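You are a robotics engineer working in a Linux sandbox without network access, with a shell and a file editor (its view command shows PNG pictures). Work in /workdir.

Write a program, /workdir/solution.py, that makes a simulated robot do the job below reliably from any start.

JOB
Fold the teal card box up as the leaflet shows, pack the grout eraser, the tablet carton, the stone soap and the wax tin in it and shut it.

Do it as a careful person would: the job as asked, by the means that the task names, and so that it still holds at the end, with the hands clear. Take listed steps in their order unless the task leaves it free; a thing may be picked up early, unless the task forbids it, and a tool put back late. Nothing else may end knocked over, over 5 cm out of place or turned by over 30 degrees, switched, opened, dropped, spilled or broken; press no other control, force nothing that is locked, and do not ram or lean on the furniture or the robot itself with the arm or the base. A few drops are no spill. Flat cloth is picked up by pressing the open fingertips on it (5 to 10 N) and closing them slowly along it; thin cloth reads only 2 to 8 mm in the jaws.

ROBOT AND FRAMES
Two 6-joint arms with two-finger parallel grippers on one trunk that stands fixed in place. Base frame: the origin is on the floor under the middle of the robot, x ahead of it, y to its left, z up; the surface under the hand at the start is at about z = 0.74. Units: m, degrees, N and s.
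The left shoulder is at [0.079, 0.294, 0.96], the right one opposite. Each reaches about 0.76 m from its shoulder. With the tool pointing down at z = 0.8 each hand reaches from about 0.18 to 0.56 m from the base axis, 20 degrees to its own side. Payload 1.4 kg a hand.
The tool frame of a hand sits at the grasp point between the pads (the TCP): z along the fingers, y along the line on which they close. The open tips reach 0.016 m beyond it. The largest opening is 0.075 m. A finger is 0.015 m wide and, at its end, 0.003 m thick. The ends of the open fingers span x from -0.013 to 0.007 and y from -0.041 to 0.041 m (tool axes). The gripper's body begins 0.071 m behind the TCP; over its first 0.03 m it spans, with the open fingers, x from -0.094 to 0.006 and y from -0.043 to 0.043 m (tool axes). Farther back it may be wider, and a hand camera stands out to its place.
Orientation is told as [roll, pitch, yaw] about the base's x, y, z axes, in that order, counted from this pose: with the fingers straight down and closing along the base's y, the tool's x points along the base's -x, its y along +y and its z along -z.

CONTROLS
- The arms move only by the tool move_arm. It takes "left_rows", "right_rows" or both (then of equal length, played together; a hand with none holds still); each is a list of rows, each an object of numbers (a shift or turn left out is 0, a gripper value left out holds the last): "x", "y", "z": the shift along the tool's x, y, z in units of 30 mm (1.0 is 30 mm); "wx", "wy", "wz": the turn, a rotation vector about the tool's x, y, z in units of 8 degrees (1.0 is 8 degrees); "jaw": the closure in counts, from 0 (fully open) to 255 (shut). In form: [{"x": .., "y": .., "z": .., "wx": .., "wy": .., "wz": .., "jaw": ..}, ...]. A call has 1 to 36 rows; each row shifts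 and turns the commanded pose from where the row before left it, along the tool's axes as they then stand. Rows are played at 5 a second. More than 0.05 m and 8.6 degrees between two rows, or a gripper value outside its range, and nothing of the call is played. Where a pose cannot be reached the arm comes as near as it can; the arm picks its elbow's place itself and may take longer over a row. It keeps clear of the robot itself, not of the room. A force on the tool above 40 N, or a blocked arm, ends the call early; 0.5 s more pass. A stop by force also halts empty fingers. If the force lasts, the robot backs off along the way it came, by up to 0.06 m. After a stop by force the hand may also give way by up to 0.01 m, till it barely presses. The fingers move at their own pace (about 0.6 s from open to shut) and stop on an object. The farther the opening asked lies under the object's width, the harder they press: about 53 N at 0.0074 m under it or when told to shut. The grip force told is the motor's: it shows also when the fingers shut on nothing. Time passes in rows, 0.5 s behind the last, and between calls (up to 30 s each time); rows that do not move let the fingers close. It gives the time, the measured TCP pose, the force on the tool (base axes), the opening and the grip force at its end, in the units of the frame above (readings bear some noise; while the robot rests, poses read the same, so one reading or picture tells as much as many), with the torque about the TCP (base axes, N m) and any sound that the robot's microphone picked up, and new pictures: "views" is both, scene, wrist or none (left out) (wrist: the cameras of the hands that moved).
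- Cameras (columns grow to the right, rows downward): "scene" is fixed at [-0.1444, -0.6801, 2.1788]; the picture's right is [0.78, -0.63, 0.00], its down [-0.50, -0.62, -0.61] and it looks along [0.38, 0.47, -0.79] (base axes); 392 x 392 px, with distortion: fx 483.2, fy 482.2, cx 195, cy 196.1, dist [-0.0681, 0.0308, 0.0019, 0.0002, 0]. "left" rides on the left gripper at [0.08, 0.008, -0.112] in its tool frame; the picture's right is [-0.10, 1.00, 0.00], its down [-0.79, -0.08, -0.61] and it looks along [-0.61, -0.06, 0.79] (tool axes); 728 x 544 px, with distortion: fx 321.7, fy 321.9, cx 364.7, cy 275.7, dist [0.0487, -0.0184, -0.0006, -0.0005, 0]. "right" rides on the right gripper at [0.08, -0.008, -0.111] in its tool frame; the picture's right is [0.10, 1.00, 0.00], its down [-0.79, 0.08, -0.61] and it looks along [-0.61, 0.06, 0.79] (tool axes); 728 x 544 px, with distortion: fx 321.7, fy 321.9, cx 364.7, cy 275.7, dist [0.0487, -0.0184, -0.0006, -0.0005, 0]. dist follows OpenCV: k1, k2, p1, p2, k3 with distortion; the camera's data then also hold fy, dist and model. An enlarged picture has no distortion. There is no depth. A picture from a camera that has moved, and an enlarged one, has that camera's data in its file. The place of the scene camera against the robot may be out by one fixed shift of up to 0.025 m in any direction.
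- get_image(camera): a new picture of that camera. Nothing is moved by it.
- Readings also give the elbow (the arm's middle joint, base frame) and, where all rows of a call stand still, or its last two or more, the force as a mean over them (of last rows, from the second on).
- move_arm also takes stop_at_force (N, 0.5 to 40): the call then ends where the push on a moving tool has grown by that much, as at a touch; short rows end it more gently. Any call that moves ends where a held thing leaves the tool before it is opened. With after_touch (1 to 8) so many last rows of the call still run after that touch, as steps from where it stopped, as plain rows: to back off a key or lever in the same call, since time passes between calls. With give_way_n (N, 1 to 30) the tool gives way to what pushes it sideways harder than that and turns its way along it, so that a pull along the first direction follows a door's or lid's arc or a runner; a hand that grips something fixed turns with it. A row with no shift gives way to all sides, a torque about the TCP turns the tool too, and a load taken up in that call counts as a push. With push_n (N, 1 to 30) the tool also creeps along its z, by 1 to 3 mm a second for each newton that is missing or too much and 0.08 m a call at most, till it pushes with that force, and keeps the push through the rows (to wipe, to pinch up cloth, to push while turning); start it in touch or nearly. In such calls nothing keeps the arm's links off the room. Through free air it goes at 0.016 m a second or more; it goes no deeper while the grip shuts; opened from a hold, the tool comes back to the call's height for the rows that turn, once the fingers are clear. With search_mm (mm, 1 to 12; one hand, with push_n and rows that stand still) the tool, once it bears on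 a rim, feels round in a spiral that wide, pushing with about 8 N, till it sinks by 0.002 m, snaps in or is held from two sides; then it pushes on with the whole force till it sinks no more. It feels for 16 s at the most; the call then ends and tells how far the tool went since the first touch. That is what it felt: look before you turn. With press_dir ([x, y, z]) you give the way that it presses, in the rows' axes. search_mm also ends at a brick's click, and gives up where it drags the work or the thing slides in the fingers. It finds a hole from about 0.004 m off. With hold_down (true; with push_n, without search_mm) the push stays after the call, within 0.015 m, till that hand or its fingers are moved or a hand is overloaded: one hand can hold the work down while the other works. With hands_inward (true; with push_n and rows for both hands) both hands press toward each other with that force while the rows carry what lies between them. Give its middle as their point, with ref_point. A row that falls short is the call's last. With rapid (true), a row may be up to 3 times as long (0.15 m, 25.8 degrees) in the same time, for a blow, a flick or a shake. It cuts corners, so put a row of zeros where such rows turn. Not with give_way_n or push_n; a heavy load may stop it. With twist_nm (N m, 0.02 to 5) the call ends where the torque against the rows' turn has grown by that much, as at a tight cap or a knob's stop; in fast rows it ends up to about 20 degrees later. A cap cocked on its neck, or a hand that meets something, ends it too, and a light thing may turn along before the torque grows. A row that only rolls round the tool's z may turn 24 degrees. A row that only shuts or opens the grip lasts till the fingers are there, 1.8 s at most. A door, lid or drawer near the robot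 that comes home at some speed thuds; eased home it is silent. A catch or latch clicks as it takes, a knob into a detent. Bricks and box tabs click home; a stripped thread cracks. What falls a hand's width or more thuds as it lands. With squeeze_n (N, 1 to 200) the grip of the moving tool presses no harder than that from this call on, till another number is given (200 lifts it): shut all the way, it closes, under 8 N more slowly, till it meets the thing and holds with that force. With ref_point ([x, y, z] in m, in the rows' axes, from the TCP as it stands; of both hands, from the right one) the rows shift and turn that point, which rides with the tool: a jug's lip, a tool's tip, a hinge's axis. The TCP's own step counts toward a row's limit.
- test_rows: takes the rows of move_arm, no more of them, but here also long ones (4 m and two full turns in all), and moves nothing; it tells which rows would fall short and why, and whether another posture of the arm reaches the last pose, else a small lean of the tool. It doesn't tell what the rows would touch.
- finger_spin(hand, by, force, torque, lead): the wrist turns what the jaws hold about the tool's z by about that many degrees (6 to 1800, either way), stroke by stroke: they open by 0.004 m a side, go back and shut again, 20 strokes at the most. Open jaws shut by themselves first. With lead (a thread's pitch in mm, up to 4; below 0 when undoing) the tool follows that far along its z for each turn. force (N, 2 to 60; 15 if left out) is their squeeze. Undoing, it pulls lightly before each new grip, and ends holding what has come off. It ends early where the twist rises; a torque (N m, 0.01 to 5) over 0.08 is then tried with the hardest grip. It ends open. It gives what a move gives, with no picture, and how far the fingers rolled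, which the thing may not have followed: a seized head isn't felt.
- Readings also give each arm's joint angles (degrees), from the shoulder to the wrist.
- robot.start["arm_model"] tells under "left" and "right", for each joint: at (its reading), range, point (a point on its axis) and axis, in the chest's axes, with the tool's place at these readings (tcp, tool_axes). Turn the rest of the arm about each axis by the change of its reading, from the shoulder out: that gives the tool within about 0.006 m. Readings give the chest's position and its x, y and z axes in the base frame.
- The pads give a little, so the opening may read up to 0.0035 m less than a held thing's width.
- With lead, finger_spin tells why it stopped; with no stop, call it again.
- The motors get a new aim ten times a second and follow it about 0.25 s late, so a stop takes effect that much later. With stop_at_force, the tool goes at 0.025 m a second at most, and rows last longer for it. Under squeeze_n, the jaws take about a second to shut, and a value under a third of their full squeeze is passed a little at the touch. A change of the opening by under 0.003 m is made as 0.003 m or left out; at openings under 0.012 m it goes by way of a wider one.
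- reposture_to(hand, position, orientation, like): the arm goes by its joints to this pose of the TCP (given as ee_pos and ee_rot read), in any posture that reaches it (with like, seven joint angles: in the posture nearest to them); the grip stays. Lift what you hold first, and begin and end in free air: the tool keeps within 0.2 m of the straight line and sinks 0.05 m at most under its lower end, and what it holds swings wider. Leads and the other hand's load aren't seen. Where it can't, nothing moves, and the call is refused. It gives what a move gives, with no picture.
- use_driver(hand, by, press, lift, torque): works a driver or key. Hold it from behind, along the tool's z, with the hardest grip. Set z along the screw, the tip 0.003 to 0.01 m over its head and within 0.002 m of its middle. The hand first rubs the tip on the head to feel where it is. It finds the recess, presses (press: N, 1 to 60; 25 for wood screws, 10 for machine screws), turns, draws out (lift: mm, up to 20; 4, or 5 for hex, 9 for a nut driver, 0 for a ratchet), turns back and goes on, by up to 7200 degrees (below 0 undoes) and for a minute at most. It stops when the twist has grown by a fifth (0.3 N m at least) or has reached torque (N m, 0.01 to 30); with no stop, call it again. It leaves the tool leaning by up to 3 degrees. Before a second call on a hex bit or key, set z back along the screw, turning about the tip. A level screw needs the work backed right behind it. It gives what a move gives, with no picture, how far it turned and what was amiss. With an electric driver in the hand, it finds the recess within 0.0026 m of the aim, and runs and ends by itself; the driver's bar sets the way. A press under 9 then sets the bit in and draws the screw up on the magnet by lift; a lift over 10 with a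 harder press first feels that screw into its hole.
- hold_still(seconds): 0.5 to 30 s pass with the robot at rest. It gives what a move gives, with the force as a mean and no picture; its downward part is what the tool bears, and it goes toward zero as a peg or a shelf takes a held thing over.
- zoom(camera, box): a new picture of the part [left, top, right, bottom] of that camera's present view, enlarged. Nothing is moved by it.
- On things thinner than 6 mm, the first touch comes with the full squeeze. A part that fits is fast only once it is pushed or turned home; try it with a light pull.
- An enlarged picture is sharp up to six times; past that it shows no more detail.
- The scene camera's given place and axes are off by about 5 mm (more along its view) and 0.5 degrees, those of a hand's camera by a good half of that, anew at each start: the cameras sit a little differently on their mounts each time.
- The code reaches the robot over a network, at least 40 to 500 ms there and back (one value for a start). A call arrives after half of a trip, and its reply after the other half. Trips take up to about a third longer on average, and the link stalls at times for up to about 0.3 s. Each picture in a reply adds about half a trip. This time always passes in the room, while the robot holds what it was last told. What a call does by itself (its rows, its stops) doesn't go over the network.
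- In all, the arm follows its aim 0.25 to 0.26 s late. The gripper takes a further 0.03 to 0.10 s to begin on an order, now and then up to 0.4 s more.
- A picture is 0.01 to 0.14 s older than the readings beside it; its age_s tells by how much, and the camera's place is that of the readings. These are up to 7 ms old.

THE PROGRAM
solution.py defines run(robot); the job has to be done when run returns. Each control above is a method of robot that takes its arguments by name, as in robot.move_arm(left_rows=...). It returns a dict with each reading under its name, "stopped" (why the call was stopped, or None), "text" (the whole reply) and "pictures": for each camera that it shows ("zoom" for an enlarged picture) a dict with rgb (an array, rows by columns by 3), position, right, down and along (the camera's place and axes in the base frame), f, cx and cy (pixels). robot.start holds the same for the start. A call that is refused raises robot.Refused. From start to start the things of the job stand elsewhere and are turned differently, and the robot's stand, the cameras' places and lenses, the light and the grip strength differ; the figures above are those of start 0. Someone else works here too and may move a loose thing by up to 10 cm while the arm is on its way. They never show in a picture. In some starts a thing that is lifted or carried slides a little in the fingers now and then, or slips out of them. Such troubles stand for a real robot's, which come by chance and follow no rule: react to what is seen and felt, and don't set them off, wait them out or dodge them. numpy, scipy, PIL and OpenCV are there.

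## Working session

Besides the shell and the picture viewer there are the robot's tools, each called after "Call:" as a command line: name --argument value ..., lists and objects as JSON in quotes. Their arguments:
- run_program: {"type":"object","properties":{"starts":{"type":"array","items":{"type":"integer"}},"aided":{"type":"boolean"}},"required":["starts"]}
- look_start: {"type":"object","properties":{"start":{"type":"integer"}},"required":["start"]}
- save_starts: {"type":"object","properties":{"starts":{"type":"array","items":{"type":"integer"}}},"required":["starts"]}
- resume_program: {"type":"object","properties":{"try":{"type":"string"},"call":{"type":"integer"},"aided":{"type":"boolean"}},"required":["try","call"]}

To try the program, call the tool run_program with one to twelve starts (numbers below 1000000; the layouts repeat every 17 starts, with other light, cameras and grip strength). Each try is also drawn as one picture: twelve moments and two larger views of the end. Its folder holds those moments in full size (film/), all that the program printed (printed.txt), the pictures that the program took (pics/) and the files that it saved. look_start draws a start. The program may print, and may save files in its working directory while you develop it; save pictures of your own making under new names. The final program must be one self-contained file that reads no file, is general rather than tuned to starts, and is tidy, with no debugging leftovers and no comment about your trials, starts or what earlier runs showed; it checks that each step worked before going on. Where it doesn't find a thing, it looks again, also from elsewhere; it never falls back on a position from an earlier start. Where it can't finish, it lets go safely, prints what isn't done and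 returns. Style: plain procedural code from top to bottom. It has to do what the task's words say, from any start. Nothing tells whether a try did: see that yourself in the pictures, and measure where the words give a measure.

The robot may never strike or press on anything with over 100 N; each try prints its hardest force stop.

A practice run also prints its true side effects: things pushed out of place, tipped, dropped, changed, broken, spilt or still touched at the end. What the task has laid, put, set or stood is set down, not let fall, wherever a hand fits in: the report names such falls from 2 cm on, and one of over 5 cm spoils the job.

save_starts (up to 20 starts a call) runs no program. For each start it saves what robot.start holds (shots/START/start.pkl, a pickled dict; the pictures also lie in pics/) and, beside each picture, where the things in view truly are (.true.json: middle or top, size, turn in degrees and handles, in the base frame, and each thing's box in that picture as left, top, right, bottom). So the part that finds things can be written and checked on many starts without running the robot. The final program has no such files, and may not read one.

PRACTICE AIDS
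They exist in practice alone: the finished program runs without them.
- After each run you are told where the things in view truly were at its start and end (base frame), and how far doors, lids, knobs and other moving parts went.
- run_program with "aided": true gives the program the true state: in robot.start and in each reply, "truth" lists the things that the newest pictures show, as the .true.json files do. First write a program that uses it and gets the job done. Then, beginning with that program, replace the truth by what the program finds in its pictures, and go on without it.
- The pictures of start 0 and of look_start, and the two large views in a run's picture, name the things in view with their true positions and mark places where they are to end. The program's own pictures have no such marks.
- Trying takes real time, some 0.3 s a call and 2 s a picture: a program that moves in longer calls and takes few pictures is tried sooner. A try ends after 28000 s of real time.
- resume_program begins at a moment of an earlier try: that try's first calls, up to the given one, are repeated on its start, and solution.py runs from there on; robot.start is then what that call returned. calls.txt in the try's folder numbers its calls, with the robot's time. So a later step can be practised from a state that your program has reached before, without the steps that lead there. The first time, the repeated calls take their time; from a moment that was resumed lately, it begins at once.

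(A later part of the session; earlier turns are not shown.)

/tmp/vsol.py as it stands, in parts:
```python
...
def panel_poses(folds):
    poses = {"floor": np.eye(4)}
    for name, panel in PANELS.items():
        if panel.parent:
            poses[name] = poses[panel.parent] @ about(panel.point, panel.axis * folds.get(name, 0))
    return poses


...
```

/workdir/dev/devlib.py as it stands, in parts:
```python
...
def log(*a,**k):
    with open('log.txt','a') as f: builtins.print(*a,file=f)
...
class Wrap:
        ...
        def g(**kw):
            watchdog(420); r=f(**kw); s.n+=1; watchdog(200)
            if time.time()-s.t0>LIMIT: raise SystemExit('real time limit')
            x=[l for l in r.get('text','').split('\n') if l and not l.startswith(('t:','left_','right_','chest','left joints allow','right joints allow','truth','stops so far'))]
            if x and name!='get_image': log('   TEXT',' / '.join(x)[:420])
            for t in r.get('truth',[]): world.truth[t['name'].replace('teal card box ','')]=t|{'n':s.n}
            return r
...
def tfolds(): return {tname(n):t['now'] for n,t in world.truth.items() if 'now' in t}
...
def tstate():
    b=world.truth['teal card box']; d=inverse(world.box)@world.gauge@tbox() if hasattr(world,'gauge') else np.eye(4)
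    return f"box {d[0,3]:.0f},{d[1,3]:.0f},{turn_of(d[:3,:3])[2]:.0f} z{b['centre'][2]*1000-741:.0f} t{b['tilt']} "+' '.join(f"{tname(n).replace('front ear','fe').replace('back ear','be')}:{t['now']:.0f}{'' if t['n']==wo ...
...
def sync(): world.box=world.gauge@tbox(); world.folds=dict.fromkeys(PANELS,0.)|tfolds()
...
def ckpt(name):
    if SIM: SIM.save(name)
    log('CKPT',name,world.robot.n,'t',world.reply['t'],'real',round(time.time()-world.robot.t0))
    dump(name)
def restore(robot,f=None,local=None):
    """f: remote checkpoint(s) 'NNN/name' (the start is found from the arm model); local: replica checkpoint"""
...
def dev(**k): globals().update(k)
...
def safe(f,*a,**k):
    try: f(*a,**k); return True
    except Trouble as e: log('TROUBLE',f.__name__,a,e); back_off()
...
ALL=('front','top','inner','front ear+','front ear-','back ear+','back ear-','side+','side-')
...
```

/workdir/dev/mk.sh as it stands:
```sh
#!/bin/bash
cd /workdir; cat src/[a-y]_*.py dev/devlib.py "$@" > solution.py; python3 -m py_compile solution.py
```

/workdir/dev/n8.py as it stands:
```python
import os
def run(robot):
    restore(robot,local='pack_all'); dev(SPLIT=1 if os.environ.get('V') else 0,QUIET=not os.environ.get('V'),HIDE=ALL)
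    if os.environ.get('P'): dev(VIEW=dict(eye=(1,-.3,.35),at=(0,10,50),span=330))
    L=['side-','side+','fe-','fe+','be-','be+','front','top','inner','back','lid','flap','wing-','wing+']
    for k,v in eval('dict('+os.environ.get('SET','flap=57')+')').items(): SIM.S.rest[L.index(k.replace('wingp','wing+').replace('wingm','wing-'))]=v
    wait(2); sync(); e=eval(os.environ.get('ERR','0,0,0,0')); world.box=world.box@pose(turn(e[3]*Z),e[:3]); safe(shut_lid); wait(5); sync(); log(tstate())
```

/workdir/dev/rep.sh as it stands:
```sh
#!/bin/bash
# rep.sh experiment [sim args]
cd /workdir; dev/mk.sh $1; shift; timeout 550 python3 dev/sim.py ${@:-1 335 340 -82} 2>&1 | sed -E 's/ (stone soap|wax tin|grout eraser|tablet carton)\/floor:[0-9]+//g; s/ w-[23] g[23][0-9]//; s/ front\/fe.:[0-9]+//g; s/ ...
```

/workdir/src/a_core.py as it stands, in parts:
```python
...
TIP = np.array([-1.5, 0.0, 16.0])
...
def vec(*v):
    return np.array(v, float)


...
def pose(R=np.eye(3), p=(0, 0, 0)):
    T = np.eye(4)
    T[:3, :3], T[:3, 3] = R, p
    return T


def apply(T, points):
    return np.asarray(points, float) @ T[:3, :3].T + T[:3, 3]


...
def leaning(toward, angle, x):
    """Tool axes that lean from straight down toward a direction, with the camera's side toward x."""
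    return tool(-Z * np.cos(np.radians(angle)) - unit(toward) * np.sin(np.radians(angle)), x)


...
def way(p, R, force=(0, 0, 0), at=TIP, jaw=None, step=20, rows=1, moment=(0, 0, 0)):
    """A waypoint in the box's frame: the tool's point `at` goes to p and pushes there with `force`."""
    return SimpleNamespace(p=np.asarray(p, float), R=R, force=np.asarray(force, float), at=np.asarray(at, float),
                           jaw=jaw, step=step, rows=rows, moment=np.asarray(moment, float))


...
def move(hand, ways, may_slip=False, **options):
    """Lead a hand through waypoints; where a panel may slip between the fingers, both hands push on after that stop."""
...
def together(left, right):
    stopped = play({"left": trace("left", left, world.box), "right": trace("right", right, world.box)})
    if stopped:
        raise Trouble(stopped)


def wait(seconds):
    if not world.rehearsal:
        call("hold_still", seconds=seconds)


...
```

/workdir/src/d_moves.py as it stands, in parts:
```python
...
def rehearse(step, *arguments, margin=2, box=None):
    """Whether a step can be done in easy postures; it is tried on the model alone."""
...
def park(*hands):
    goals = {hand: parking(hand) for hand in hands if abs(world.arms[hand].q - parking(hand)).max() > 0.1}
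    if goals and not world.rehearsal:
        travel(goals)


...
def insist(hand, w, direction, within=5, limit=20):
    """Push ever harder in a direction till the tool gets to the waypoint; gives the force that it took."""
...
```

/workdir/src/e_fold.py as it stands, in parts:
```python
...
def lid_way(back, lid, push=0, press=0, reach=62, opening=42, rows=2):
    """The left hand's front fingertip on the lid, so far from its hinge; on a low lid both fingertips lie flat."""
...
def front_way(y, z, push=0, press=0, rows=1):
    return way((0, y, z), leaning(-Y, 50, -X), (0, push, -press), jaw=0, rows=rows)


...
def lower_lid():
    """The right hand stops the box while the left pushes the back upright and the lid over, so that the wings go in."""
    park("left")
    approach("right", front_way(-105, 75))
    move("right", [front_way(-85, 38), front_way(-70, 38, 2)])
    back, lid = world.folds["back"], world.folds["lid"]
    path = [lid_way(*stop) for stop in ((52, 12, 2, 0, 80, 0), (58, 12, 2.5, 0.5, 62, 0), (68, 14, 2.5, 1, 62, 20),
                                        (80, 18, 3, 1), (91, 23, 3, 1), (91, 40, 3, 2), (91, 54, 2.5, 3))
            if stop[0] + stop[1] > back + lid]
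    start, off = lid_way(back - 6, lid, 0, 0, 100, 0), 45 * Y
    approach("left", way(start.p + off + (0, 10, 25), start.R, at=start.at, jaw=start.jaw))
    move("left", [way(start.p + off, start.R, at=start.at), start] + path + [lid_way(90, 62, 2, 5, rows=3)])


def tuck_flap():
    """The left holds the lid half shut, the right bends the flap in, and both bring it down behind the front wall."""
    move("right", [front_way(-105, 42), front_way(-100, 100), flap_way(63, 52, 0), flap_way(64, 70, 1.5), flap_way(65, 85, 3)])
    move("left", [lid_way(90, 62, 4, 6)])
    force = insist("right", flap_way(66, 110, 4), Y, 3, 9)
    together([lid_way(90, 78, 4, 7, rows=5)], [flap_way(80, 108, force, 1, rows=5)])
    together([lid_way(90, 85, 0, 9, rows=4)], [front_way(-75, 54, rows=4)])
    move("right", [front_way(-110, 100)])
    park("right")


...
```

```bash
cd /workdir && V=1 timeout 200 dev/rep.sh dev/n8.py 1 | sed -E 's/ r\[[^]]*\]//' | cut -c1-200
```

```text
 sim 0 s real 0 s
Traceback (most recent call last):
  File "/workdir/dev/sim.py", line 149, in <module>
    try: G['run'](r)
         ~~~~~~~~^^^
  File "/workdir/solution.py", line 1950, in run
    restore(robot,local='pack_all'); dev(SPLIT=1 if os.environ.get('V') else 0,QUIET=not os.environ.get('V'),HIDE=ALL)
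    ~~~~~~~^^^^^^^^^^^^^^^^^^^^^^^^
  File "/workdir/solution.py", line 1900, in restore
    if SIM: SIM.load(local); d=pickle.load(open(f'/tmp/sim/ck_{local}.pkl','rb'))
            ~~~~~~~~^^^^^^^
  File "/workdir/dev/sim.py", line 66, in load
    def load(s,n): s.d.qpos[:],s.d.qvel[:],s.d.ctrl[:],s.d.time,v=pickle.load(open(f'/tmp/sim/state_{n}.pkl','rb')); vars(s.S).update(v); s.run(.04)
                   ~~~~~~~~^^^
ValueError: could not broadcast input array from shape (65,) into shape (72,)
```

```bash
cd /workdir && cat > dev/n8.py <<'EOF'
import os
E=lambda k,d:eval(os.environ.get(k,d))
def run(robot):
    restore(robot); dev(SPLIT=1 if E('V','0') else 0,QUIET=not E('V','0'),HIDE=ALL)
    if E('P','0'): dev(VIEW=dict(eye=(1,-.3,.35),at=(0,10,50),span=330))
    log([rehearse(shut_lid,margin=m) for m in (2,4,7)]) if E('R','0') else 0
    global trace
    _t=trace; er={'left':vec(*E('EL','0,0,0')),'right':vec(*E('ER','0,0,0'))}
    trace=lambda h,ways,box:_t(h,ways,box@pose(p=er[h]))
    safe(shut_lid); wait(5); sync(); log('END',tstate())
EOF
cat > /tmp/s.sh <<'EOF'
BOX="${POS:-358 132 0} side+=90 side-=90 fe+=90 fe-=90 front=90 top=90 inner=90 be+=88 be-=88 back=35 lid=11 flap=59 wing+=92 wing-=92 $MORE"; dev/rep.sh dev/n8.py 1 $BOX | sed -E 's/ r\[[^]]*\]//; s/ F\[[^]]*\]//; s/ w[0-9]+ g[0-9]+//; s/ wing.:9[0-3]//g' | cut -c1-${CW:-190}
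EOF
V=1 timeout 200 sh /tmp/s.sh; cat dev/mk.sh; sed -n 140,160p dev/sim.py
```

```text
3 lower_lid r [0 -85 38] e[-1 0 -1] | box 0,0,0 back:32 lid:9 flap:59 | 
4 lower_lid r [0 -70 38] e[-1 7 6] | box -1,10,-0 back:32 lid:9 flap:59 | r.f-/front:2
6 lower_lid l [0 235 77] e[-1 -1 -1] | box -1,10,-0 back:32 lid:9 flap:59 | 
7 lower_lid l [0 190 77] e[0 -1 0] | box -1,10,-0 back:32 lid:9 flap:59 | 
8 lower_lid l [0 131 108] e[0 -5 2] | box -1,6,-0 back:49 lid:25 flap:59 | l.f-/lid:1 l.f+/lid:1 r.f-/front:2
9 lower_lid l [0 114 98] e[-1 -5 2] | box -1,5,-0 back:53 lid:30 flap:59 | l.f+/lid:4 r.f-/front:2
10 lower_lid l [0 94 105] e[-1 -3 0] | box -0,5,0 z1 t1 back:59 lid:36 flap:59 | l.f+/lid:1 r.f-/front:2 l.f-/lid:2
11 lower_lid l [0 68 108] e[0 -3 1] | box 0,7,0 z4 t3 back:66 lid:46 flap:59 | l.f-/lid:2 r.f-/front:2
12 lower_lid l [0 42 104] e[0 -2 0] | box 0,7,0 z6 t5 back:76 lid:51 flap:59 | l.f-/lid:2 r.f-/front:3 l.f+/lid:2
13 lower_lid l [0 27 95] e[1 2 -2] | box 1,3,0 back:88 lid:46 flap:59 | l.f+/lid:5 l.f-/lid:3 r.f-/front:3
14 lower_lid l [0 16 84] e[1 2 -1] | box 1,2,0 back:90 lid:56 flap:59 | l.f+/lid:10 r.f-/front:4 back/be+:1 back/be-:1 l.f-/lid:2
15 lower_lid l [0 13 78] e[1 2 -1] | box 1,2,0 back:89 lid:63 flap:59 | l.f+/lid:8 l.f-/lid:2 r.f-/front:3
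16 tuck_flap r [0 -105 42] e[2 -2 -1] | box 0,-5,0 back:83 lid:68 flap:59 | l.f+/lid:11 l.f-/lid:3 r.f-/front:3 wing+/be+:1 wing-/be-:1
17 tuck_flap r [0 -100 100] e[1 1 3] | box 0,-8,0 back:83 lid:67 flap:59 | l.f-/lid:3 wing+/be+:3 wing-/be-:3
18 tuck_flap r [0 -69 92] e[-2 0 -1] | box 0,-9,0 back:83 lid:67 flap:65 | l.f-/lid:4 wing+/be+:3 wing-/be-:3 r.f+/flap:1
19 tuck_flap r [0 -65 85] e[-1 0 0] | box 0,-9,0 back:83 lid:68 flap:78 | l.f-/lid:4 r.f+/flap:2 wing+/be+:3 wing-/be-:3
20 tuck_flap r [0 -60 79] e[-1 0 -1] | box 1,-4,0 back:84 lid:69 flap:83 | l.f-/lid:7 r.f+/flap:2 wing+/be+:3 wing-/be-:3 r.f-/flap:3
21 tuck_flap l [0 13 78] e[1 -1 -1] | box 1,-3,0 back:84 lid:69 flap:82 | l.f-/lid:5 r.f-/flap:3 wing+/be+:2 wing-/be-:2 l.f+/lid:8
22 insist r [0 -49 74] e[-1 -1 1] | box 1,-3,0 back:84 lid:69 flap:103 | l.f+/lid:9 r.f-/flap:5 wing+/be+:2 wing-/be-:2 l.f-/lid:3
23 both [ 0.  6. 62.] e[ 1. -3.  1.] [  0. -53.  45.] e[-1. -1. -0.] | box 1,-3,0 back:86 lid:81 flap:104 | l.f+/lid:12 l.f-/lid:11 r.f-/flap:5 wing+/be+:3 wing-/be-:3 r.f-/top:5 hh57
24 both [ 0.  5. 54.] e[ 1. -5.  1.] [  0. -75.  54.] e[ 1. -1. -0.] | box 1,-5,0 back:87 lid:87 flap:89 | l.f+/lid:16 l.f-/lid:12 r.f-/top:6 r.f-/flap:8 wing+/be+:5 wing-/be-:5 inner/flap:5
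25 tuck_flap r [0 -110 100] e[2 0 2] | box 1,-5,0 back:87 lid:87 flap:89 | l.f+/lid:7 l.f-/lid:2 inner/flap:3 wing+/be+:2 wing-/be-:2
27 press_lid l [0 5 48] e[1 -7 1] | box 1,-5,0 back:87 lid:92 flap:85 | l.f+/lid:14 l.f-/lid:4 inner/flap:4 wing+/be+:3 wing-/be-:3
29 lift_off l [0 26 48] e[0 -2 -1] | box 1,-5,0 back:88 lid:96 flap:80 | l.f+/lid:13 inner/flap:4 wing+/be+:2 wing-/be-:2 floor/flap:4
30 lift_off l [0 26 120] e[1 -2 2] | box 1,-5,0 back:88 lid:96 flap:80 | inner/flap:2 wing+/be+:1 wing-/be-:1
END box 0,0,0 back:88 lid:96 flap:81
 sim 57 s real 5 s
#!/bin/bash
cd /workdir; cat src/[a-y]_*.py dev/devlib.py "$@" > solution.py; python3 -m py_compile solution.py
        mujoco.mj_multiRay(s.m,s.d,o,V.ravel(),None,1,-1,gid,dist,nr,N,5.); sh=.55+.45*abs(nr.reshape(-1,3)@G['unit'](-z*.5+x*.4+(0,0,.8)))
        im=(s.m.geom_rgba[gid,:3]*sh[:,None]*255).reshape(h,w,3); e=gid.reshape(h,w); im[1:,1:][(e[1:,1:]!=e[:-1,1:])|(e[1:,1:]!=e[1:,:-1])]*=.6; return im.astype('uint8')
    def snap(s,tag='',**k):
        im=s.view(**k); cv2.putText(im,tag,(4,14),0,.5,(0,0,0),1); s.film.append(im)
    def reel(s):
        F=s.film; c=min(4,len(F)); F=F+[F[0]*0]*(-len(F)%c); cv2.imwrite('/workdir/dev/o.png',np.vstack([np.hstack(F[i:i+c]) for i in range(0,len(F),c)])[...,::-1])
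if __name__=='__main__':
    A=sys.argv[2:]; kv=dict((a.split('=')[0].replace('fe','front ear').replace('be','back ear'),float(a.split('=')[1])) for a in A if '=' in a); box=[float(a) for a in A if '=' not in a]; seed=kv.pop('seed',None)
    r=Robot(int(sys.argv[1]),box,kv,seed and int(seed)); G['SIM']=r; t0=time.time()
    try: G['run'](r)
    finally:
        if r.film: r.reel()
        print(open('log.txt').read(),f'sim {r.d.time:.0f} s real {time.time()-t0:.0f} s')
```

```bash
cd /workdir && cat > dev/n9.py <<'EOF'
import os
E=lambda k,d:eval(os.environ.get(k,d))
LEAN=E('LEAN','50'); RE=E('RE','25.5,25.5,25.5,25.5,25.5')
def flap_way(lid, flap, push, press=0, rows=2, reach=25.5):
    T = panel_poses({"back": 91 - push / 2, "lid": lid, "flap": flap})["flap"]
    return way(apply(T, (0, 234.5+reach, -2)), leaning(-Y, LEAN, -X), push * T[:3, 2] - press * Z, jaw=0, rows=rows)
def fw(y,z,rows=1): return way((0,y,z),leaning(-Y,LEAN,-X),jaw=0,rows=rows)
def tuck_flap():
    move("right", [front_way(-105, 42), fw(-105, 110), flap_way(E('L0','63'), E('F0','52'), 0,reach=RE[0]), flap_way(64, 70, 1.5,reach=RE[1]), flap_way(65, 85, 3,reach=RE[2])])
    move("left", [lid_way(90, 62, 4, 6)])
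    force = insist("right", flap_way(66, E('F1','110'), 4,reach=RE[3]), Y, 3, 9)
    together([lid_way(90, 78, 4, 7, rows=5)], [flap_way(80, 108, force, 1, rows=5,reach=RE[4])])
    together([lid_way(90, 85, 0, 9, rows=4)], [fw(*E('OUT','-75,54'), rows=4)])
    move("right", [fw(-110, 100)])
    park("right")
def run(robot):
    restore(robot); dev(SPLIT=1 if E('V','0') else 0,QUIET=not E('V','0'),HIDE=ALL)
    if E('P','0'): dev(VIEW=dict(eye=(1,-.3,.35),at=(0,10,50),span=330))
    log([rehearse(shut_lid,margin=m) for m in (2,4,7)]) if E('R','0') else 0
    global trace
    _t=trace; er={'left':vec(0,0,0),'right':vec(0,0,0)}
    trace=lambda h,ways,box:_t(h,ways,box@pose(p=er[h]))
    _ib=in_box
    globals()['in_box']=lambda h,at=TIP:(_ib(h,at)[0]-er[h],_ib(h,at)[1])
    ckpt('x'); out=[]
    for l,r in E('CASES','[((0,0),(0,0)),((0,0),(0,-9)),((0,0),(0,8)),((0,0),(-7,0)),((0,0),(7,0)),((4,4),(-5,-7)),((-4,-4),(5,6)),((6,0),(0,-6)),((-6,0),(-5,5)),((0,5),(0,-12))]'):
        restore(robot,local='x'); er['left']=vec(0,*l); er['right']=vec(0,*r)
        safe(shut_lid); wait(3); T=tfolds(); out.append(f"{l}{r}:{'ok' if T['back']>80 and T['lid']>85 and T['flap']>70 else 'BAD %d/%d/%d'%(T['back'],T['lid'],T['flap'])}".replace(' ',''))
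    log(*out)
EOF
sed 's/n8/n9/' /tmp/s.sh > /tmp/s9.sh; f(){ echo "== $*"; env CW=400 W=400 "$@" timeout 150 sh /tmp/s9.sh | grep -v CKPT; }; f LEAN=50;  f LEAN=28 RE=18,19,21,23,23 OUT=-68,62 R=1
```

```text
== LEAN=50
   NEAR {} 37
   NEAR {} 28
(0,0)(0,0):ok (0,0)(0,-9):BAD51/52/-3 (0,0)(0,8):BAD39/25/59 (0,0)(-7,0):ok (0,0)(7,0):ok (4,4)(-5,-7):BAD51/51/17 (-4,-4)(5,6):BAD39/26/59 (6,0)(0,-6):BAD51/52/22 (-6,0)(-5,5):ok (0,5)(0,-12):BAD51/51/15
 sim 44 s real 51 s
== LEAN=28 RE=18,19,21,23,23 OUT=-68,62 R=1
[True, True, True]
   NEAR {} 31
   NEAR {} 40
   NEAR {} 25
(0,0)(0,0):ok (0,0)(0,-9):ok (0,0)(0,8):BAD39/25/59 (0,0)(-7,0):ok (0,0)(7,0):ok (4,4)(-5,-7):BAD51/51/19 (-4,-4)(5,6):BAD39/25/59 (6,0)(0,-6):ok (-6,0)(-5,5):ok (0,5)(0,-12):BAD51/51/17
 sim 44 s real 54 s
```

```bash
cd /workdir && f(){ echo "== $*"; env CW=170 W=400 "$@" timeout 150 sh /tmp/s9.sh | grep -v CKPT; }; f V=1 LEAN=28 RE=18,19,21,23,23 OUT=-68,62 CASES="[((0,0),(0,8))]" | head -22;  f V=1 LEAN=28 RE=18,19,21,23,23 OUT=-68,62 CASES="[((4,4),(-5,-7))]" | tail -17
```

```text
== V=1 LEAN=28 RE=18,19,21,23,23 OUT=-68,62 CASES=[((0,0),(0,8))]
3 lower_lid r [0 -85 38] e[-2 0 -2] | box 0,0,0 back:32 lid:9 flap:59 | 
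4 lower_lid r [0 -70 38] e[-2 8 6] | box 0,0,0 back:32 lid:9 flap:59 | 
6 lower_lid l [0 235 77] e[-1 -1 -1] | box 0,0,0 back:32 lid:9 flap:59 | 
7 lower_lid l [0 190 77] e[0 -1 0] | box 0,0,0 back:32 lid:9 flap:59 | 
8 lower_lid l [0 131 108] e[0 -7 3] | box -1,-33,-0 z3 t3 back:38 lid:14 flap:59 | l.f-/lid:1 l.f+/lid:1
9 lower_lid l [0 114 98] e[-2 -7 2] | box -1,-57,-0 back:37 lid:14 flap:59 | l.f+/lid:1
10 lower_lid l [0 94 105] e[-2 -5 0] | box -1,-72,-0 z1 t1 back:38 lid:14 flap:59 | l.f-/lid:1
11 lower_lid l [0 68 108] e[-2 -6 0] | box -1,-101,-0 z2 t2 back:38 lid:14 flap:59 | l.f-/lid:2
12 lower_lid l [0 42 104] e[-2 -5 0] | box -2,-105,0 back:43 lid:19 flap:59 | l.f-/lid:2 tray/front:1 tray1/front:1 tray3/front:1
13 lower_lid l [0 27 95] e[-3 -4 -1] | box -3,-107,1 back:45 lid:21 flap:59 | l.f-/lid:4 tray/front:1 tray1/front:1 tray3/front:1
14 lower_lid l [0 16 84] e[-3 -3 -4] | box -4,-108,2 back:47 lid:25 flap:59 | l.f-/lid:4 tray/front:1
15 lower_lid l [0 13 78] e[-4 1 -9] | box -4,-108,2 z3 t3 back:47 lid:24 flap:59 | l.f-/lid:2 tray1/front:1 tray3/front:1
16 tuck_flap r [0 -105 42] e[2 -2 -1] | box -4,-108,2 z3 t3 back:46 lid:24 flap:59 | l.f-/lid:1
17 tuck_flap r [0 -105 110] e[0 2 4] | box -4,-108,2 z4 t4 back:46 lid:23 flap:59 | l.f-/lid:1
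18 tuck_flap r [0 -62 96] e[-1 1 0] | box -4,-108,2 z5 t4 back:45 lid:22 flap:59 | l.f-/lid:1
19 tuck_flap r [0 -60 89] e[-1 3 -1] | box -4,-107,2 z5 t5 back:45 lid:22 flap:59 | l.f-/lid:1
20 tuck_flap r [0 -57 83] e[-1 7 -1] | box -4,-107,1 z6 t5 back:45 lid:22 flap:59 | l.f-/lid:1
21 tuck_flap l [0 13 78] e[-5 -3 -8] | box -4,-107,2 z7 t7 back:45 lid:21 flap:59 | l.f-/lid:1
22 insist r [0 -49 76] e[0 16 8] | box -4,-107,1 z8 t7 back:45 lid:21 flap:59 | l.f-/lid:1 hh48
23 both [ 0.  6. 62.] e[ -3. -10.  -7.] [  0. -54.  47.] e[-0. 15.  8.] | box -3,-107,1 z4 t4 back:54 lid:31 flap:59 | l.f-/lid:2 tray1/front:1 tray3/front:1 hh31
24 both [ 0.  5. 54.] e[ -6.   7. -15.] [  0. -68.  62.] e[-1.  1.  1.] | box -4,-109,1 back:54 lid:33 flap:59 | l.f-/lid:3 tray1/front:1 tray3/front:1 tray/front:1 hh38
14 lower_lid l [0 16 84] e[0 -1 -2] | box 1,-1,0 back:81 lid:64 flap:59 | l.f+/lid:6 l.f-/lid:3 r.f-/front:3 wing+/be+:2 wing-/be-:2
15 lower_lid l [0 13 78] e[0 -4 -2] | box 1,-1,0 back:83 lid:68 flap:59 | l.f-/lid:4 r.f-/front:2 wing+/be+:5 wing-/be-:5
16 tuck_flap r [0 -105 42] e[2 -2 -1] | box 1,-2,0 back:83 lid:67 flap:59 | l.f-/lid:3 r.f-/front:1 wing+/be+:2 wing-/be-:2
17 tuck_flap r [0 -105 110] e[0 2 4] | box 1,-4,0 back:83 lid:67 flap:59 | wing+/be+:2 wing-/be-:2 l.f-/lid:4
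18 tuck_flap r [0 -62 96] e[-1 -2 -2] | box 1,-5,0 back:83 lid:66 flap:61 | l.f-/lid:5 wing+/be+:2 wing-/be-:2 r.f+/flap:2
19 tuck_flap r [0 -60 89] e[0 -1 -3] | box 1,-6,0 back:83 lid:66 flap:65 | r.f+/flap:3 wing+/be+:2 wing-/be-:2 l.f-/lid:5
20 tuck_flap r [0 -57 83] e[0 0 -4] | box 1,-6,0 back:82 lid:66 flap:72 | l.f-/lid:7 wing+/be+:2 wing-/be-:2 r.f+/flap:4
21 tuck_flap l [0 13 78] e[0 -4 0] | box 1,-6,0 back:82 lid:66 flap:72 | l.f-/lid:7 r.f+/flap:4 wing+/be+:2 wing-/be-:2
22 insist r [0 -49 76] e[0 -1 -4] | box 1,-7,0 back:82 lid:65 flap:87 | l.f-/lid:8 r.f+/flap:5 wing+/be+:3 wing-/be-:3
23 both [ 0.  6. 62.] e[ 0. -6.  6.] [  0. -54.  47.] e[-0. -0. -1.] | box 1,-7,0 back:85 lid:74 flap:93 | l.f-/lid:18 r.f+/flap:8 wing+/be+:9 wing-/be-:9 r.f-/inner:6 hh
24 both [ 0.  5. 54.] e[  1. -10.  15.] [  0. -68.  62.] e[ -1.   2. -10.] | box 1,-14,-1 back:84 lid:73 flap:83 | l.f-/lid:30 r.f+/flap:13 r.f-/inner:10 wing+/be+:5 wing
25 tuck_flap r [0 -110 100] e[2 -1 1] | box 1,-17,-1 back:87 lid:85 flap:54 | l.f-/lid:21 r.f+/inner:9 r.f+/flap:9 wing+/be+:9 wing-/be-:10 r.f-/inner:1 r.f+/top:5 front/
27 press_lid l [0 5 48] e[2 -14 2] | box 2,-15,-1 back:89 lid:86 flap:41 | l.f-/lid:20 front/flap:2 wing+/be+:3 wing-/be-:3 top/flap:8
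29 lift_off l [0 30 52] e[5 -9 8] | box 4,-14,-2 back:86 lid:78 flap:24 | l.f-/lid:31 top/flap:10 wing+/be+:3 wing-/be-:3 l.f+/lid:11
30 lift_off l [0 30 120] e[4 2 4] | box 4,-103,-2 back:48 lid:49 flap:24 | l.f-/lid:4 wing+/be+:2 wing-/be-:3
(4,4)(-5,-7):BAD51/51/23
 sim 55 s real 6 s
```

```bash
cd /workdir && sed -i 's/front_way(-85, 38), front_way(-70, 38, 2)/front_way(-85, 30), front_way(-70, 29, 2)/' src/e_fold.py && sed -i "s/flap_way(80, 108, force/flap_way(80, E('F2','108'), force/" dev/n9.py && f(){ echo "== $*"; env CW=400 W=400 "$@" timeout 150 sh /tmp/s9.sh | grep -vE "CKPT|NEAR"; }; f LEAN=30 RE=19,21,23,25,25 OUT=-66,62 F1=125 F2=120; f LEAN=38 RE=19,21,23,23,23 OUT=-70,60 F1=125 F2=120;  f LEAN=20 RE=20,23,27,30,30 OUT=-62,62 F1=120 F2=115 R=1
```

```text
== LEAN=30 RE=19,21,23,25,25 OUT=-66,62 F1=125 F2=120
(0,0)(0,0):ok (0,0)(0,-9):ok (0,0)(0,8):ok (0,0)(-7,0):ok (0,0)(7,0):ok (4,4)(-5,-7):BAD51/51/29 (-4,-4)(5,6):ok (6,0)(0,-6):ok (-6,0)(-5,5):ok (0,5)(0,-12):BAD51/51/43
 sim 45 s real 44 s
== LEAN=38 RE=19,21,23,23,23 OUT=-70,60 F1=125 F2=120
(0,0)(0,0):ok (0,0)(0,-9):ok (0,0)(0,8):ok (0,0)(-7,0):ok (0,0)(7,0):ok (4,4)(-5,-7):BAD51/51/17 (-4,-4)(5,6):ok (6,0)(0,-6):ok (-6,0)(-5,5):ok (0,5)(0,-12):BAD51/51/15
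 sim 46 s real 44 s
== LEAN=20 RE=20,23,27,30,30 OUT=-62,62 F1=120 F2=115 R=1
[True, True, True]
(0,0)(0,0):ok (0,0)(0,-9):ok (0,0)(0,8):ok (0,0)(-7,0):ok (0,0)(7,0):ok (4,4)(-5,-7):BAD50/50/59 (-4,-4)(5,6):ok (6,0)(0,-6):ok (-6,0)(-5,5):ok (0,5)(0,-12):BAD50/50/60
 sim 45 s real 43 s
```

```bash
cd /workdir && f(){ echo "== $*"; env CW=200 W=400 "$@" timeout 150 sh /tmp/s9.sh | grep -v CKPT; };  f V=1 LEAN=20 RE=20,23,27,30,30 OUT=-62,62 F1=120 F2=115 CASES="[((4,4),(-5,-7))]" | tail -15;  f V=1 P=1 LEAN=30 RE=19,21,23,25,25 OUT=-66,62 F1=125 F2=120 CASES="[((0,5),(0,-12))]" | tail -15
```

```text
16 tuck_flap r [0 -105 42] e[2 -1 0] | box 1,-2,0 back:83 lid:68 flap:59 | l.f-/lid:4 r.f-/front:1 wing+/be+:2 wing-/be-:2
17 tuck_flap r [0 -105 110] e[-1 2 0] | box 1,-5,0 back:83 lid:67 flap:59 | l.f-/lid:4 wing+/be+:2 wing-/be-:2
18 tuck_flap r [0 -64 95] e[-1 -1 -1] | box 1,-6,0 back:83 lid:66 flap:61 | l.f-/lid:5 wing+/be+:2 wing-/be-:2 r.f+/flap:2
19 tuck_flap r [0 -63 87] e[0 0 -3] | box 1,-6,0 back:83 lid:66 flap:64 | l.f-/lid:5 r.f+/flap:2 wing+/be+:2 wing-/be-:2
20 tuck_flap r [0 -60 78] e[0 2 -2] | box 1,-6,0 back:83 lid:66 flap:75 | l.f-/lid:6 wing+/be+:2 wing-/be-:2 r.f+/flap:4
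21 tuck_flap l [0 13 78] e[0 -3 -1] | box 1,-6,0 back:83 lid:66 flap:76 | l.f-/lid:4 r.f+/flap:2 wing+/be+:2 wing-/be-:2
22 insist r [0 -45 68] e[0 0 -2] | box 1,-6,0 back:82 lid:66 flap:102 | l.f-/lid:7 r.f+/flap:5 wing+/be+:2 wing-/be-:2
23 both [ 0.  6. 62.] e[-0. -6.  2.] [  0. -49.  40.] e[-0. -1. -2.] | box 1,-7,0 back:85 lid:76 flap:103 | l.f-/lid:12 r.f+/flap:5 wing+/be+:4 wing-/be-:4 r.f-/inner:6 hh42
24 both [ 0.  5. 54.] e[  0. -11.  10.] [  0. -62.  62.] e[ -1.  -3. -12.] | box 1,-14,-1 back:85 lid:76 flap:94 | l.f-/lid:25 r.f+/flap:11 r.f-/inner:13 wing+/be+:5 wing-/be-:5 hh39
25 tuck_flap r [0 -110 100] e[1 0 2] | box 0,-24,-1 back:86 lid:83 flap:60 | l.f-/lid:30 r.f+/flap:11 r.f-/inner:10 back/be+:1 back/be-:1 wing+/be+:11 wing-/be-:11 r.f+/inner:18 r.f-/flap:4 r.f+/top:2
27 press_lid l [0 5 48] e[2 -15 2] | box 1,-23,-1 back:87 lid:87 flap:42 | l.f-/lid:23 wing+/be+:4 wing-/be-:4 front/flap:1 top/flap:8
29 lift_off l [0 30 52] e[6 -10 8] | box 3,-23,-2 back:85 lid:75 flap:60 | l.f-/lid:27 top/flap:10 wing+/be+:5 wing-/be-:5 front/flap:1
30 lift_off l [0 30 120] e[4 2 4] | box -1,-102,-3 back:49 lid:49 flap:60 | l.f-/lid:5 wing+/be+:2 wing-/be-:7
(4,4)(-5,-7):BAD51/51/59
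 sim 55 s real 6 s
17 tuck_flap r [0 -105 110] e[1 2 4] | box -0,-4,0 back:83 lid:67 flap:59 | l.f-/lid:3 wing-/be-:3 wing+/be+:1
18 tuck_flap r [0 -63 95] e[-1 -4 -4] | box -0,-6,0 back:83 lid:67 flap:68 | l.f-/lid:6 wing+/be+:2 wing-/be-:3 r.f+/flap:3
19 tuck_flap r [0 -61 88] e[-1 -3 -4] | box -0,-6,0 back:83 lid:67 flap:70 | l.f-/lid:6 r.f+/flap:4 wing+/be+:2 wing-/be-:3
20 tuck_flap r [0 -58 82] e[0 -1 -4] | box -0,-6,-0 back:83 lid:67 flap:78 | l.f-/lid:6 r.f+/flap:4 wing+/be+:2 wing-/be-:3
21 tuck_flap l [0 13 78] e[-1 -2 -1] | box -0,-6,-0 back:83 lid:67 flap:78 | l.f-/lid:4 r.f+/flap:3 wing+/be+:2 wing-/be-:2
22 insist r [0 -43 73] e[-1 -3 -4] | box -0,-6,-0 back:83 lid:66 flap:103 | l.f-/lid:7 r.f+/flap:5 wing+/be+:1 wing-/be-:2
23 insist r [0 -43 73] e[0 -1 -3] | box -0,-6,-0 back:83 lid:66 flap:106 | l.f-/lid:7 r.f+/flap:5 wing+/be+:1 wing-/be-:2 hh58
24 both [ 0.  6. 62.] e[-1. -5.  2.] [  0. -48.  47.] e[-1. -1. -5.] | box -0,-6,-0 back:85 lid:77 flap:108 | l.f-/lid:11 r.f+/flap:6 wing+/be+:4 wing-/be-:4 r.f-/inner:3 hh49
25 both [ 0.  5. 54.] e[ -0. -10.  13.] [  0. -66.  62.] e[ -1.  -2. -10.] | box 0,-15,-1 back:85 lid:74 flap:90 | l.f-/lid:25 r.f+/flap:11 wing-/be-:5 r.f-/inner:11 wing+/be+:5 hh48
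26 tuck_flap r [0 -110 100] e[2 0 3] | box 1,-19,-1 back:86 lid:84 flap:59 | l.f-/lid:32 r.f+/flap:15 r.f-/inner:20 back/be+:1 back/be-:1 wing+/be+:11 wing-/be-:11 r.f+/inner:7 r.f+/top:5 r.f-/flap:1 
28 press_lid l [0 5 48] e[2 -14 1] | box 1,-19,-1 back:88 lid:87 flap:41 | l.f-/lid:17 front/flap:2 wing+/be+:2 wing-/be-:3 top/flap:6
30 lift_off l [0 26 53] e[3 -9 6] | box 2,-20,-2 back:86 lid:78 flap:46 | l.f-/lid:25 top/flap:9 wing+/be+:2 wing-/be-:3
31 lift_off l [0 26 120] e[3 0 4] | box -2,-110,3 back:50 lid:50 flap:46 | l.f-/lid:3 wing+/be+:2 wing-/be-:2 tray1/front:1 tray3/front:1
(0,5)(0,-12):BAD51/51/46
 sim 56 s real 7 s
```

```bash
cd /workdir && python3 - <<'EOF'
s=open('dev/n9.py').read()
s=s.replace("reach=25.5):","reach=25.5,lean=None):").replace("leaning(-Y, LEAN, -X), push","leaning(-Y, lean or LEAN, -X), push").replace("reach=RE[4])","reach=RE[4],lean=E('L2','50'))").replace("[fw(*E('OUT','-75,54'), rows=4)]","[front_way(*E('OUT','-75,54'), rows=4)]").replace("[fw(-110, 100)])","[front_way(-110, 100)])")
s=s.replace("((0,5),(0,-12))]","((0,5),(0,-12)),((-3,-3),(-6,9)),((5,-3),(8,-6))]")
open('dev/n9.py','w').write(s)
EOF
f(){ echo "== $*"; env CW=400 W=400 "$@" timeout 150 sh /tmp/s9.sh | grep -vE "CKPT|NEAR"; }; f LEAN=30 RE=19,21,23,23,20 F1=125 F2=120; f LEAN=28 RE=19,21,23,23,15 F1=125 F2=115 OUT=-72,60
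```

```text
== LEAN=30 RE=19,21,23,23,20 F1=125 F2=120
(0,0)(0,0):ok (0,0)(0,-9):ok (0,0)(0,8):ok (0,0)(-7,0):ok (0,0)(7,0):ok (4,4)(-5,-7):BAD51/52/16 (-4,-4)(5,6):ok (6,0)(0,-6):ok (-6,0)(-5,5):ok (0,5)(0,-12):BAD51/51/12 (-3,-3)(-6,9):ok (5,-3)(8,-6):ok
 sim 45 s real 50 s
== LEAN=28 RE=19,21,23,23,15 F1=125 F2=115 OUT=-72,60
(0,0)(0,0):ok (0,0)(0,-9):ok (0,0)(0,8):ok (0,0)(-7,0):BAD49/46/59 (0,0)(7,0):ok (4,4)(-5,-7):BAD51/52/15 (-4,-4)(5,6):ok (6,0)(0,-6):ok (-6,0)(-5,5):ok (0,5)(0,-12):BAD51/51/11 (-3,-3)(-6,9):ok (5,-3)(8,-6):ok
 sim 46 s real 52 s
```

```bash
cd /workdir && f(){ echo "== $*"; env CW=200 W=400 "$@" timeout 150 sh /tmp/s9.sh | grep -v CKPT; };  f V=1 P=1 LEAN=30 RE=19,21,23,23,20 F1=125 F2=120 CASES="[((4,4),(-5,-7))]" | tail -12
```

```text
19 tuck_flap r [0 -61 88] e[-1 0 -3] | box 1,-6,0 back:83 lid:66 flap:60 | l.f-/lid:5 r.f+/flap:2 wing+/be+:2 wing-/be-:2
20 tuck_flap r [0 -58 82] e[0 1 -4] | box 1,-7,0 back:82 lid:66 flap:66 | l.f-/lid:6 r.f+/flap:4 wing+/be+:2 wing-/be-:2
21 tuck_flap l [0 13 78] e[0 -4 0] | box 1,-8,0 back:82 lid:65 flap:65 | l.f-/lid:7 r.f+/flap:4 wing+/be+:2 wing-/be-:2
22 insist r [0 -43 75] e[-1 -2 -5] | box 1,-8,0 back:81 lid:64 flap:88 | l.f-/lid:9 r.f+/flap:5 wing+/be+:1 wing-/be-:1
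23 both [ 0.  6. 62.] e[ 0. -6.  6.] [  0. -50.  50.] e[-1. -1. -1.] | box 1,-9,-0 back:85 lid:73 flap:81 | l.f-/lid:19 r.f+/flap:9 wing+/be+:10 wing-/be-:10 r.f-/top:7
24 both [ 0.  5. 54.] e[  1. -13.   5.] [  0. -75.  54.] e[-0. -4. -3.] | box 2,-14,-0 back:86 lid:80 flap:40 | l.f-/lid:21 r.f+/flap:10 r.f-/top:11 wing+/be+:11 wing-/be-:11 r.f+/top:12
25 tuck_flap r [0 -110 100] e[2 0 1] | box 2,-11,-0 back:87 lid:85 flap:53 | l.f-/lid:14 r.f+/flap:4 wing+/be+:4 wing-/be-:4 r.f-/flap:2 front/flap:2 top/flap:1
27 press_lid l [0 5 48] e[1 -14 2] | box 2,-11,-0 back:90 lid:85 flap:40 | l.f-/lid:20 top/flap:8 wing+/be+:3 wing-/be-:3 front/flap:1
29 lift_off l [0 30 52] e[3 -8 7] | box 3,-8,-1 back:86 lid:80 flap:18 | l.f-/lid:25 top/flap:11 wing+/be+:3 wing-/be-:3 l.f+/lid:9
30 lift_off l [0 30 120] e[4 2 4] | box 7,-104,-1 back:50 lid:51 flap:18 | l.f-/lid:4 wing+/be+:3 wing-/be-:4
(4,4)(-5,-7):BAD51/52/17
 sim 55 s real 9 s
```

View /workdir/dev/o.png

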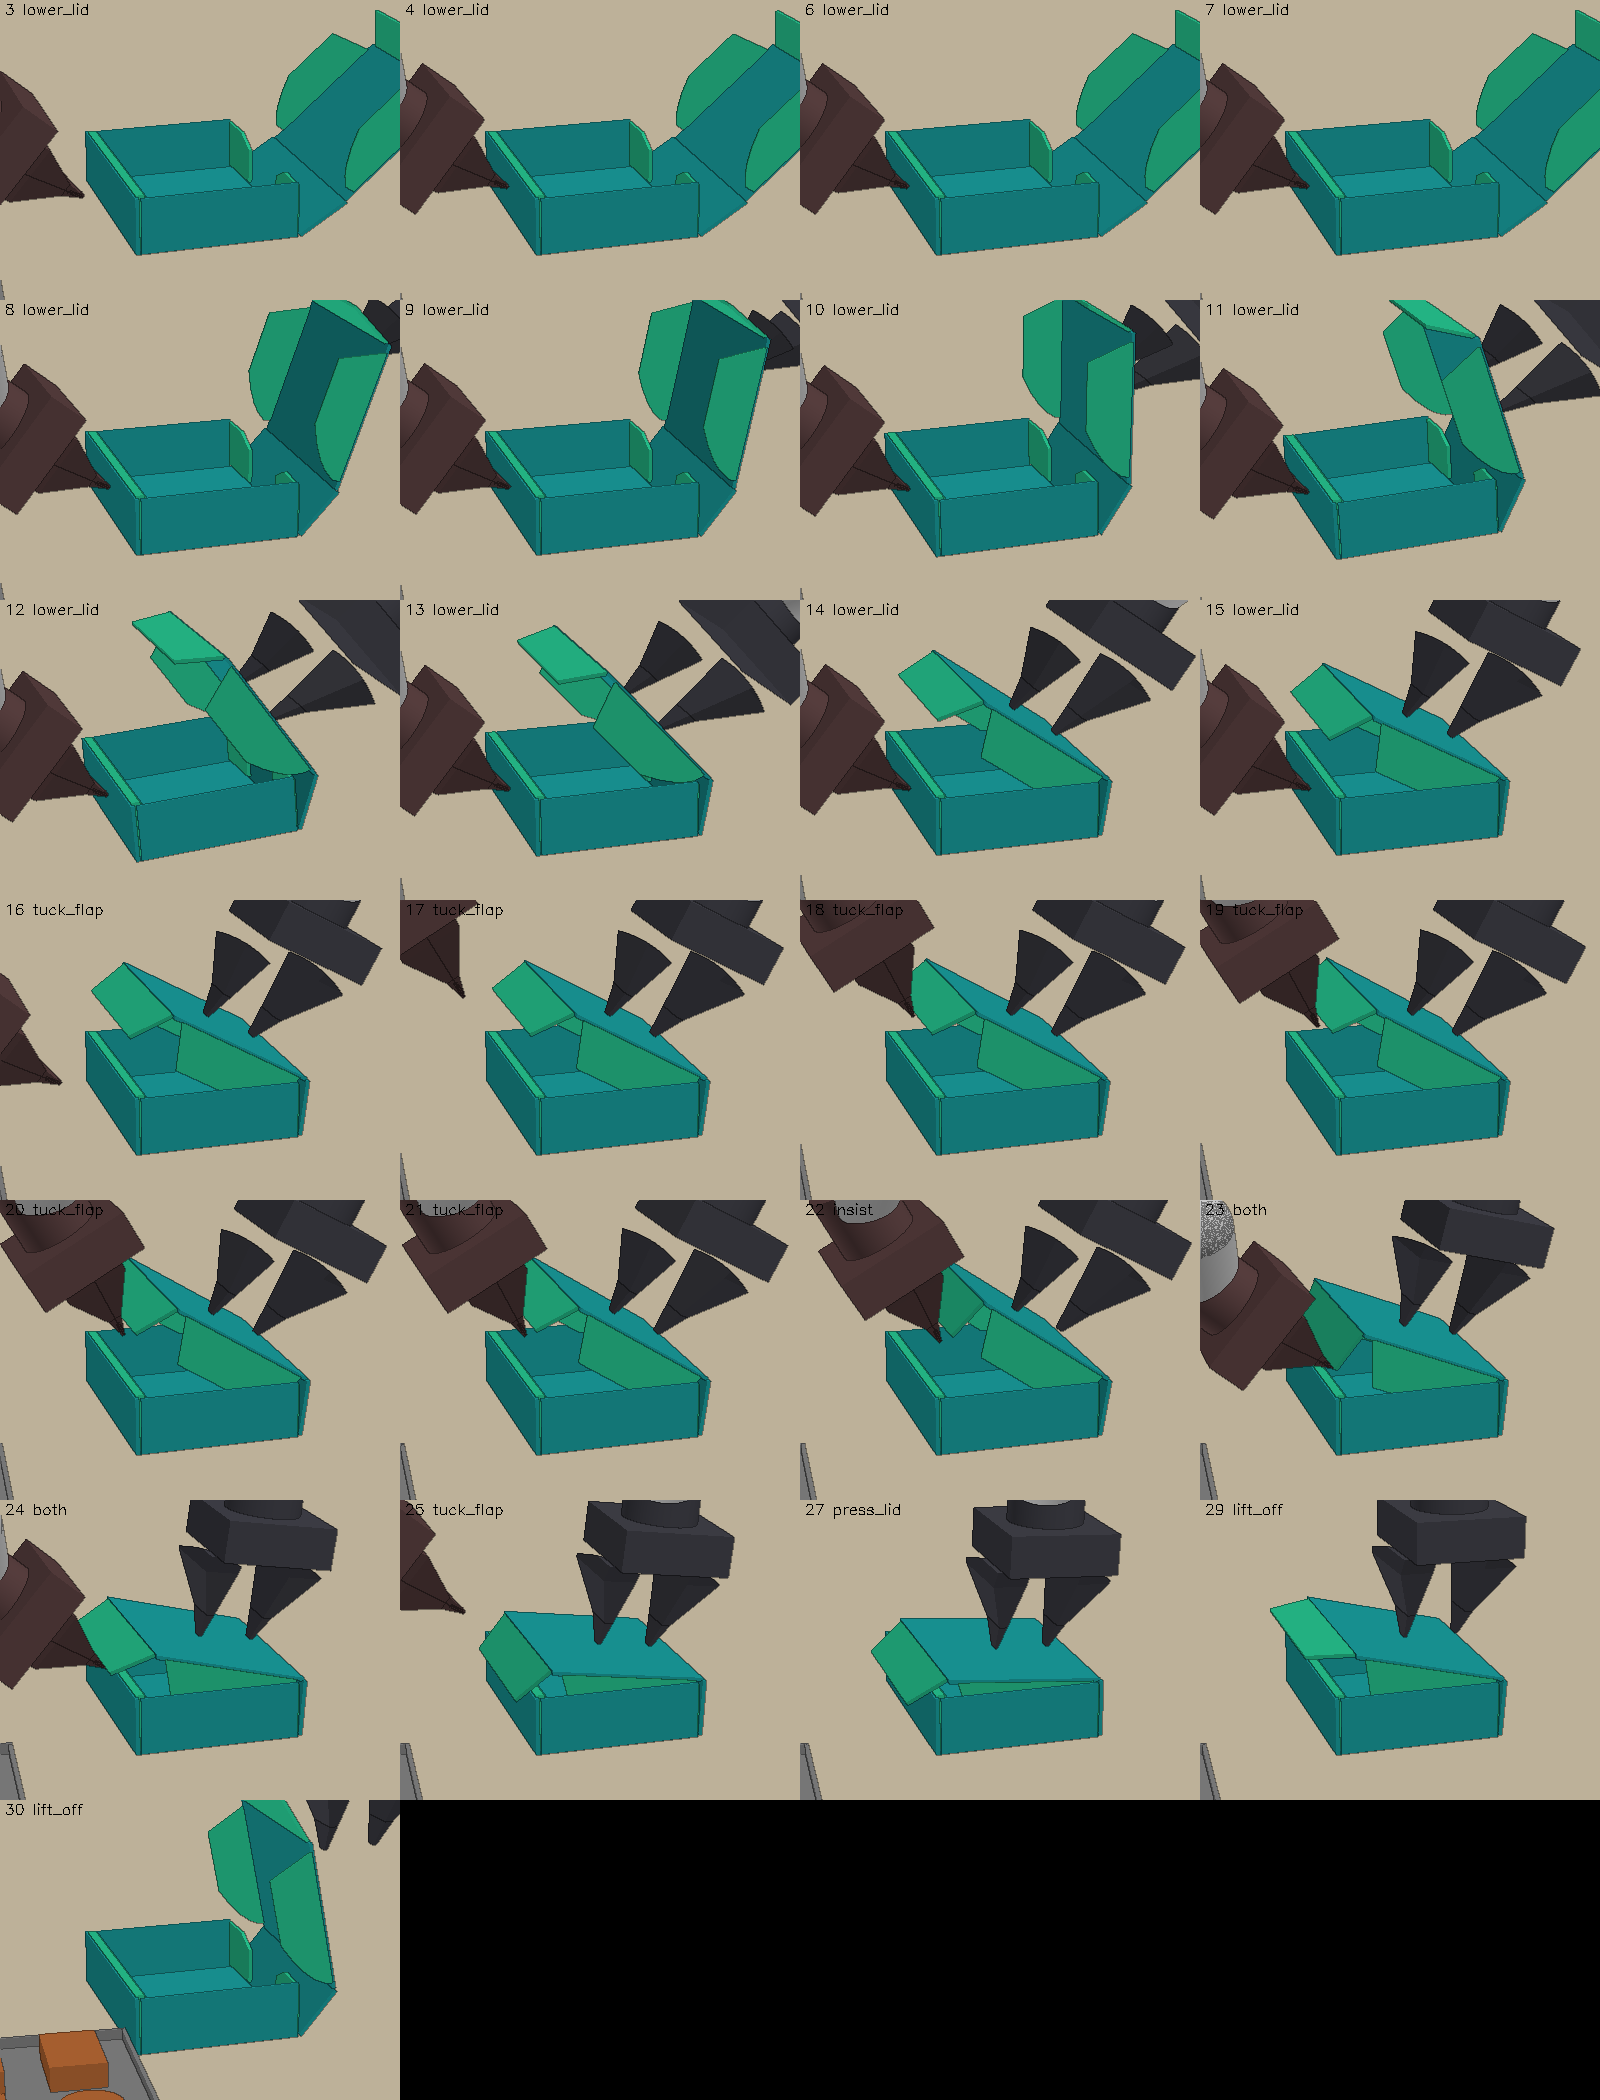

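```bash
cd /workdir && python3 - <<'EOF'
s=open('dev/n9.py').read()
s=s.replace("E('L0','63')","E('L0','63')-3").replace("flap_way(64, 70","flap_way(E('L0','63')-2, 70").replace("flap_way(65, 85","flap_way(E('L0','63')-1, 85").replace("flap_way(66, E(","flap_way(E('L0','63'), E(").replace("flap_way(80, E(","flap_way(E('L1','80'), E(")
open('dev/n9.py','w').write(s)
EOF
f(){ echo "== $*"; env CW=400 W=400 "$@" timeout 150 sh /tmp/s9.sh | grep -vE "CKPT|NEAR"; }; f LEAN=36 RE=21,22,22,22,22 F1=130 F2=120 L0=62 L1=79 L2=48; f LEAN=42 RE=21,22,22,22,22 F1=130 F2=125 L0=62 L1=78 L2=48
```

```text
== LEAN=36 RE=21,22,22,22,22 F1=130 F2=120 L0=62 L1=79 L2=48
(0,0)(0,0):ok (0,0)(0,-9):ok (0,0)(0,8):ok (0,0)(-7,0):ok (0,0)(7,0):ok (4,4)(-5,-7):ok (-4,-4)(5,6):BAD51/53/5 (6,0)(0,-6):ok (-6,0)(-5,5):ok (0,5)(0,-12):ok (-3,-3)(-6,9):ok (5,-3)(8,-6):ok
 sim 47 s real 54 s
== LEAN=42 RE=21,22,22,22,22 F1=130 F2=125 L0=62 L1=78 L2=48
(0,0)(0,0):ok (0,0)(0,-9):ok (0,0)(0,8):ok (0,0)(-7,0):ok (0,0)(7,0):ok (4,4)(-5,-7):ok (-4,-4)(5,6):BAD51/53/3 (6,0)(0,-6):ok (-6,0)(-5,5):ok (0,5)(0,-12):ok (-3,-3)(-6,9):ok (5,-3)(8,-6):ok
 sim 47 s real 54 s
```

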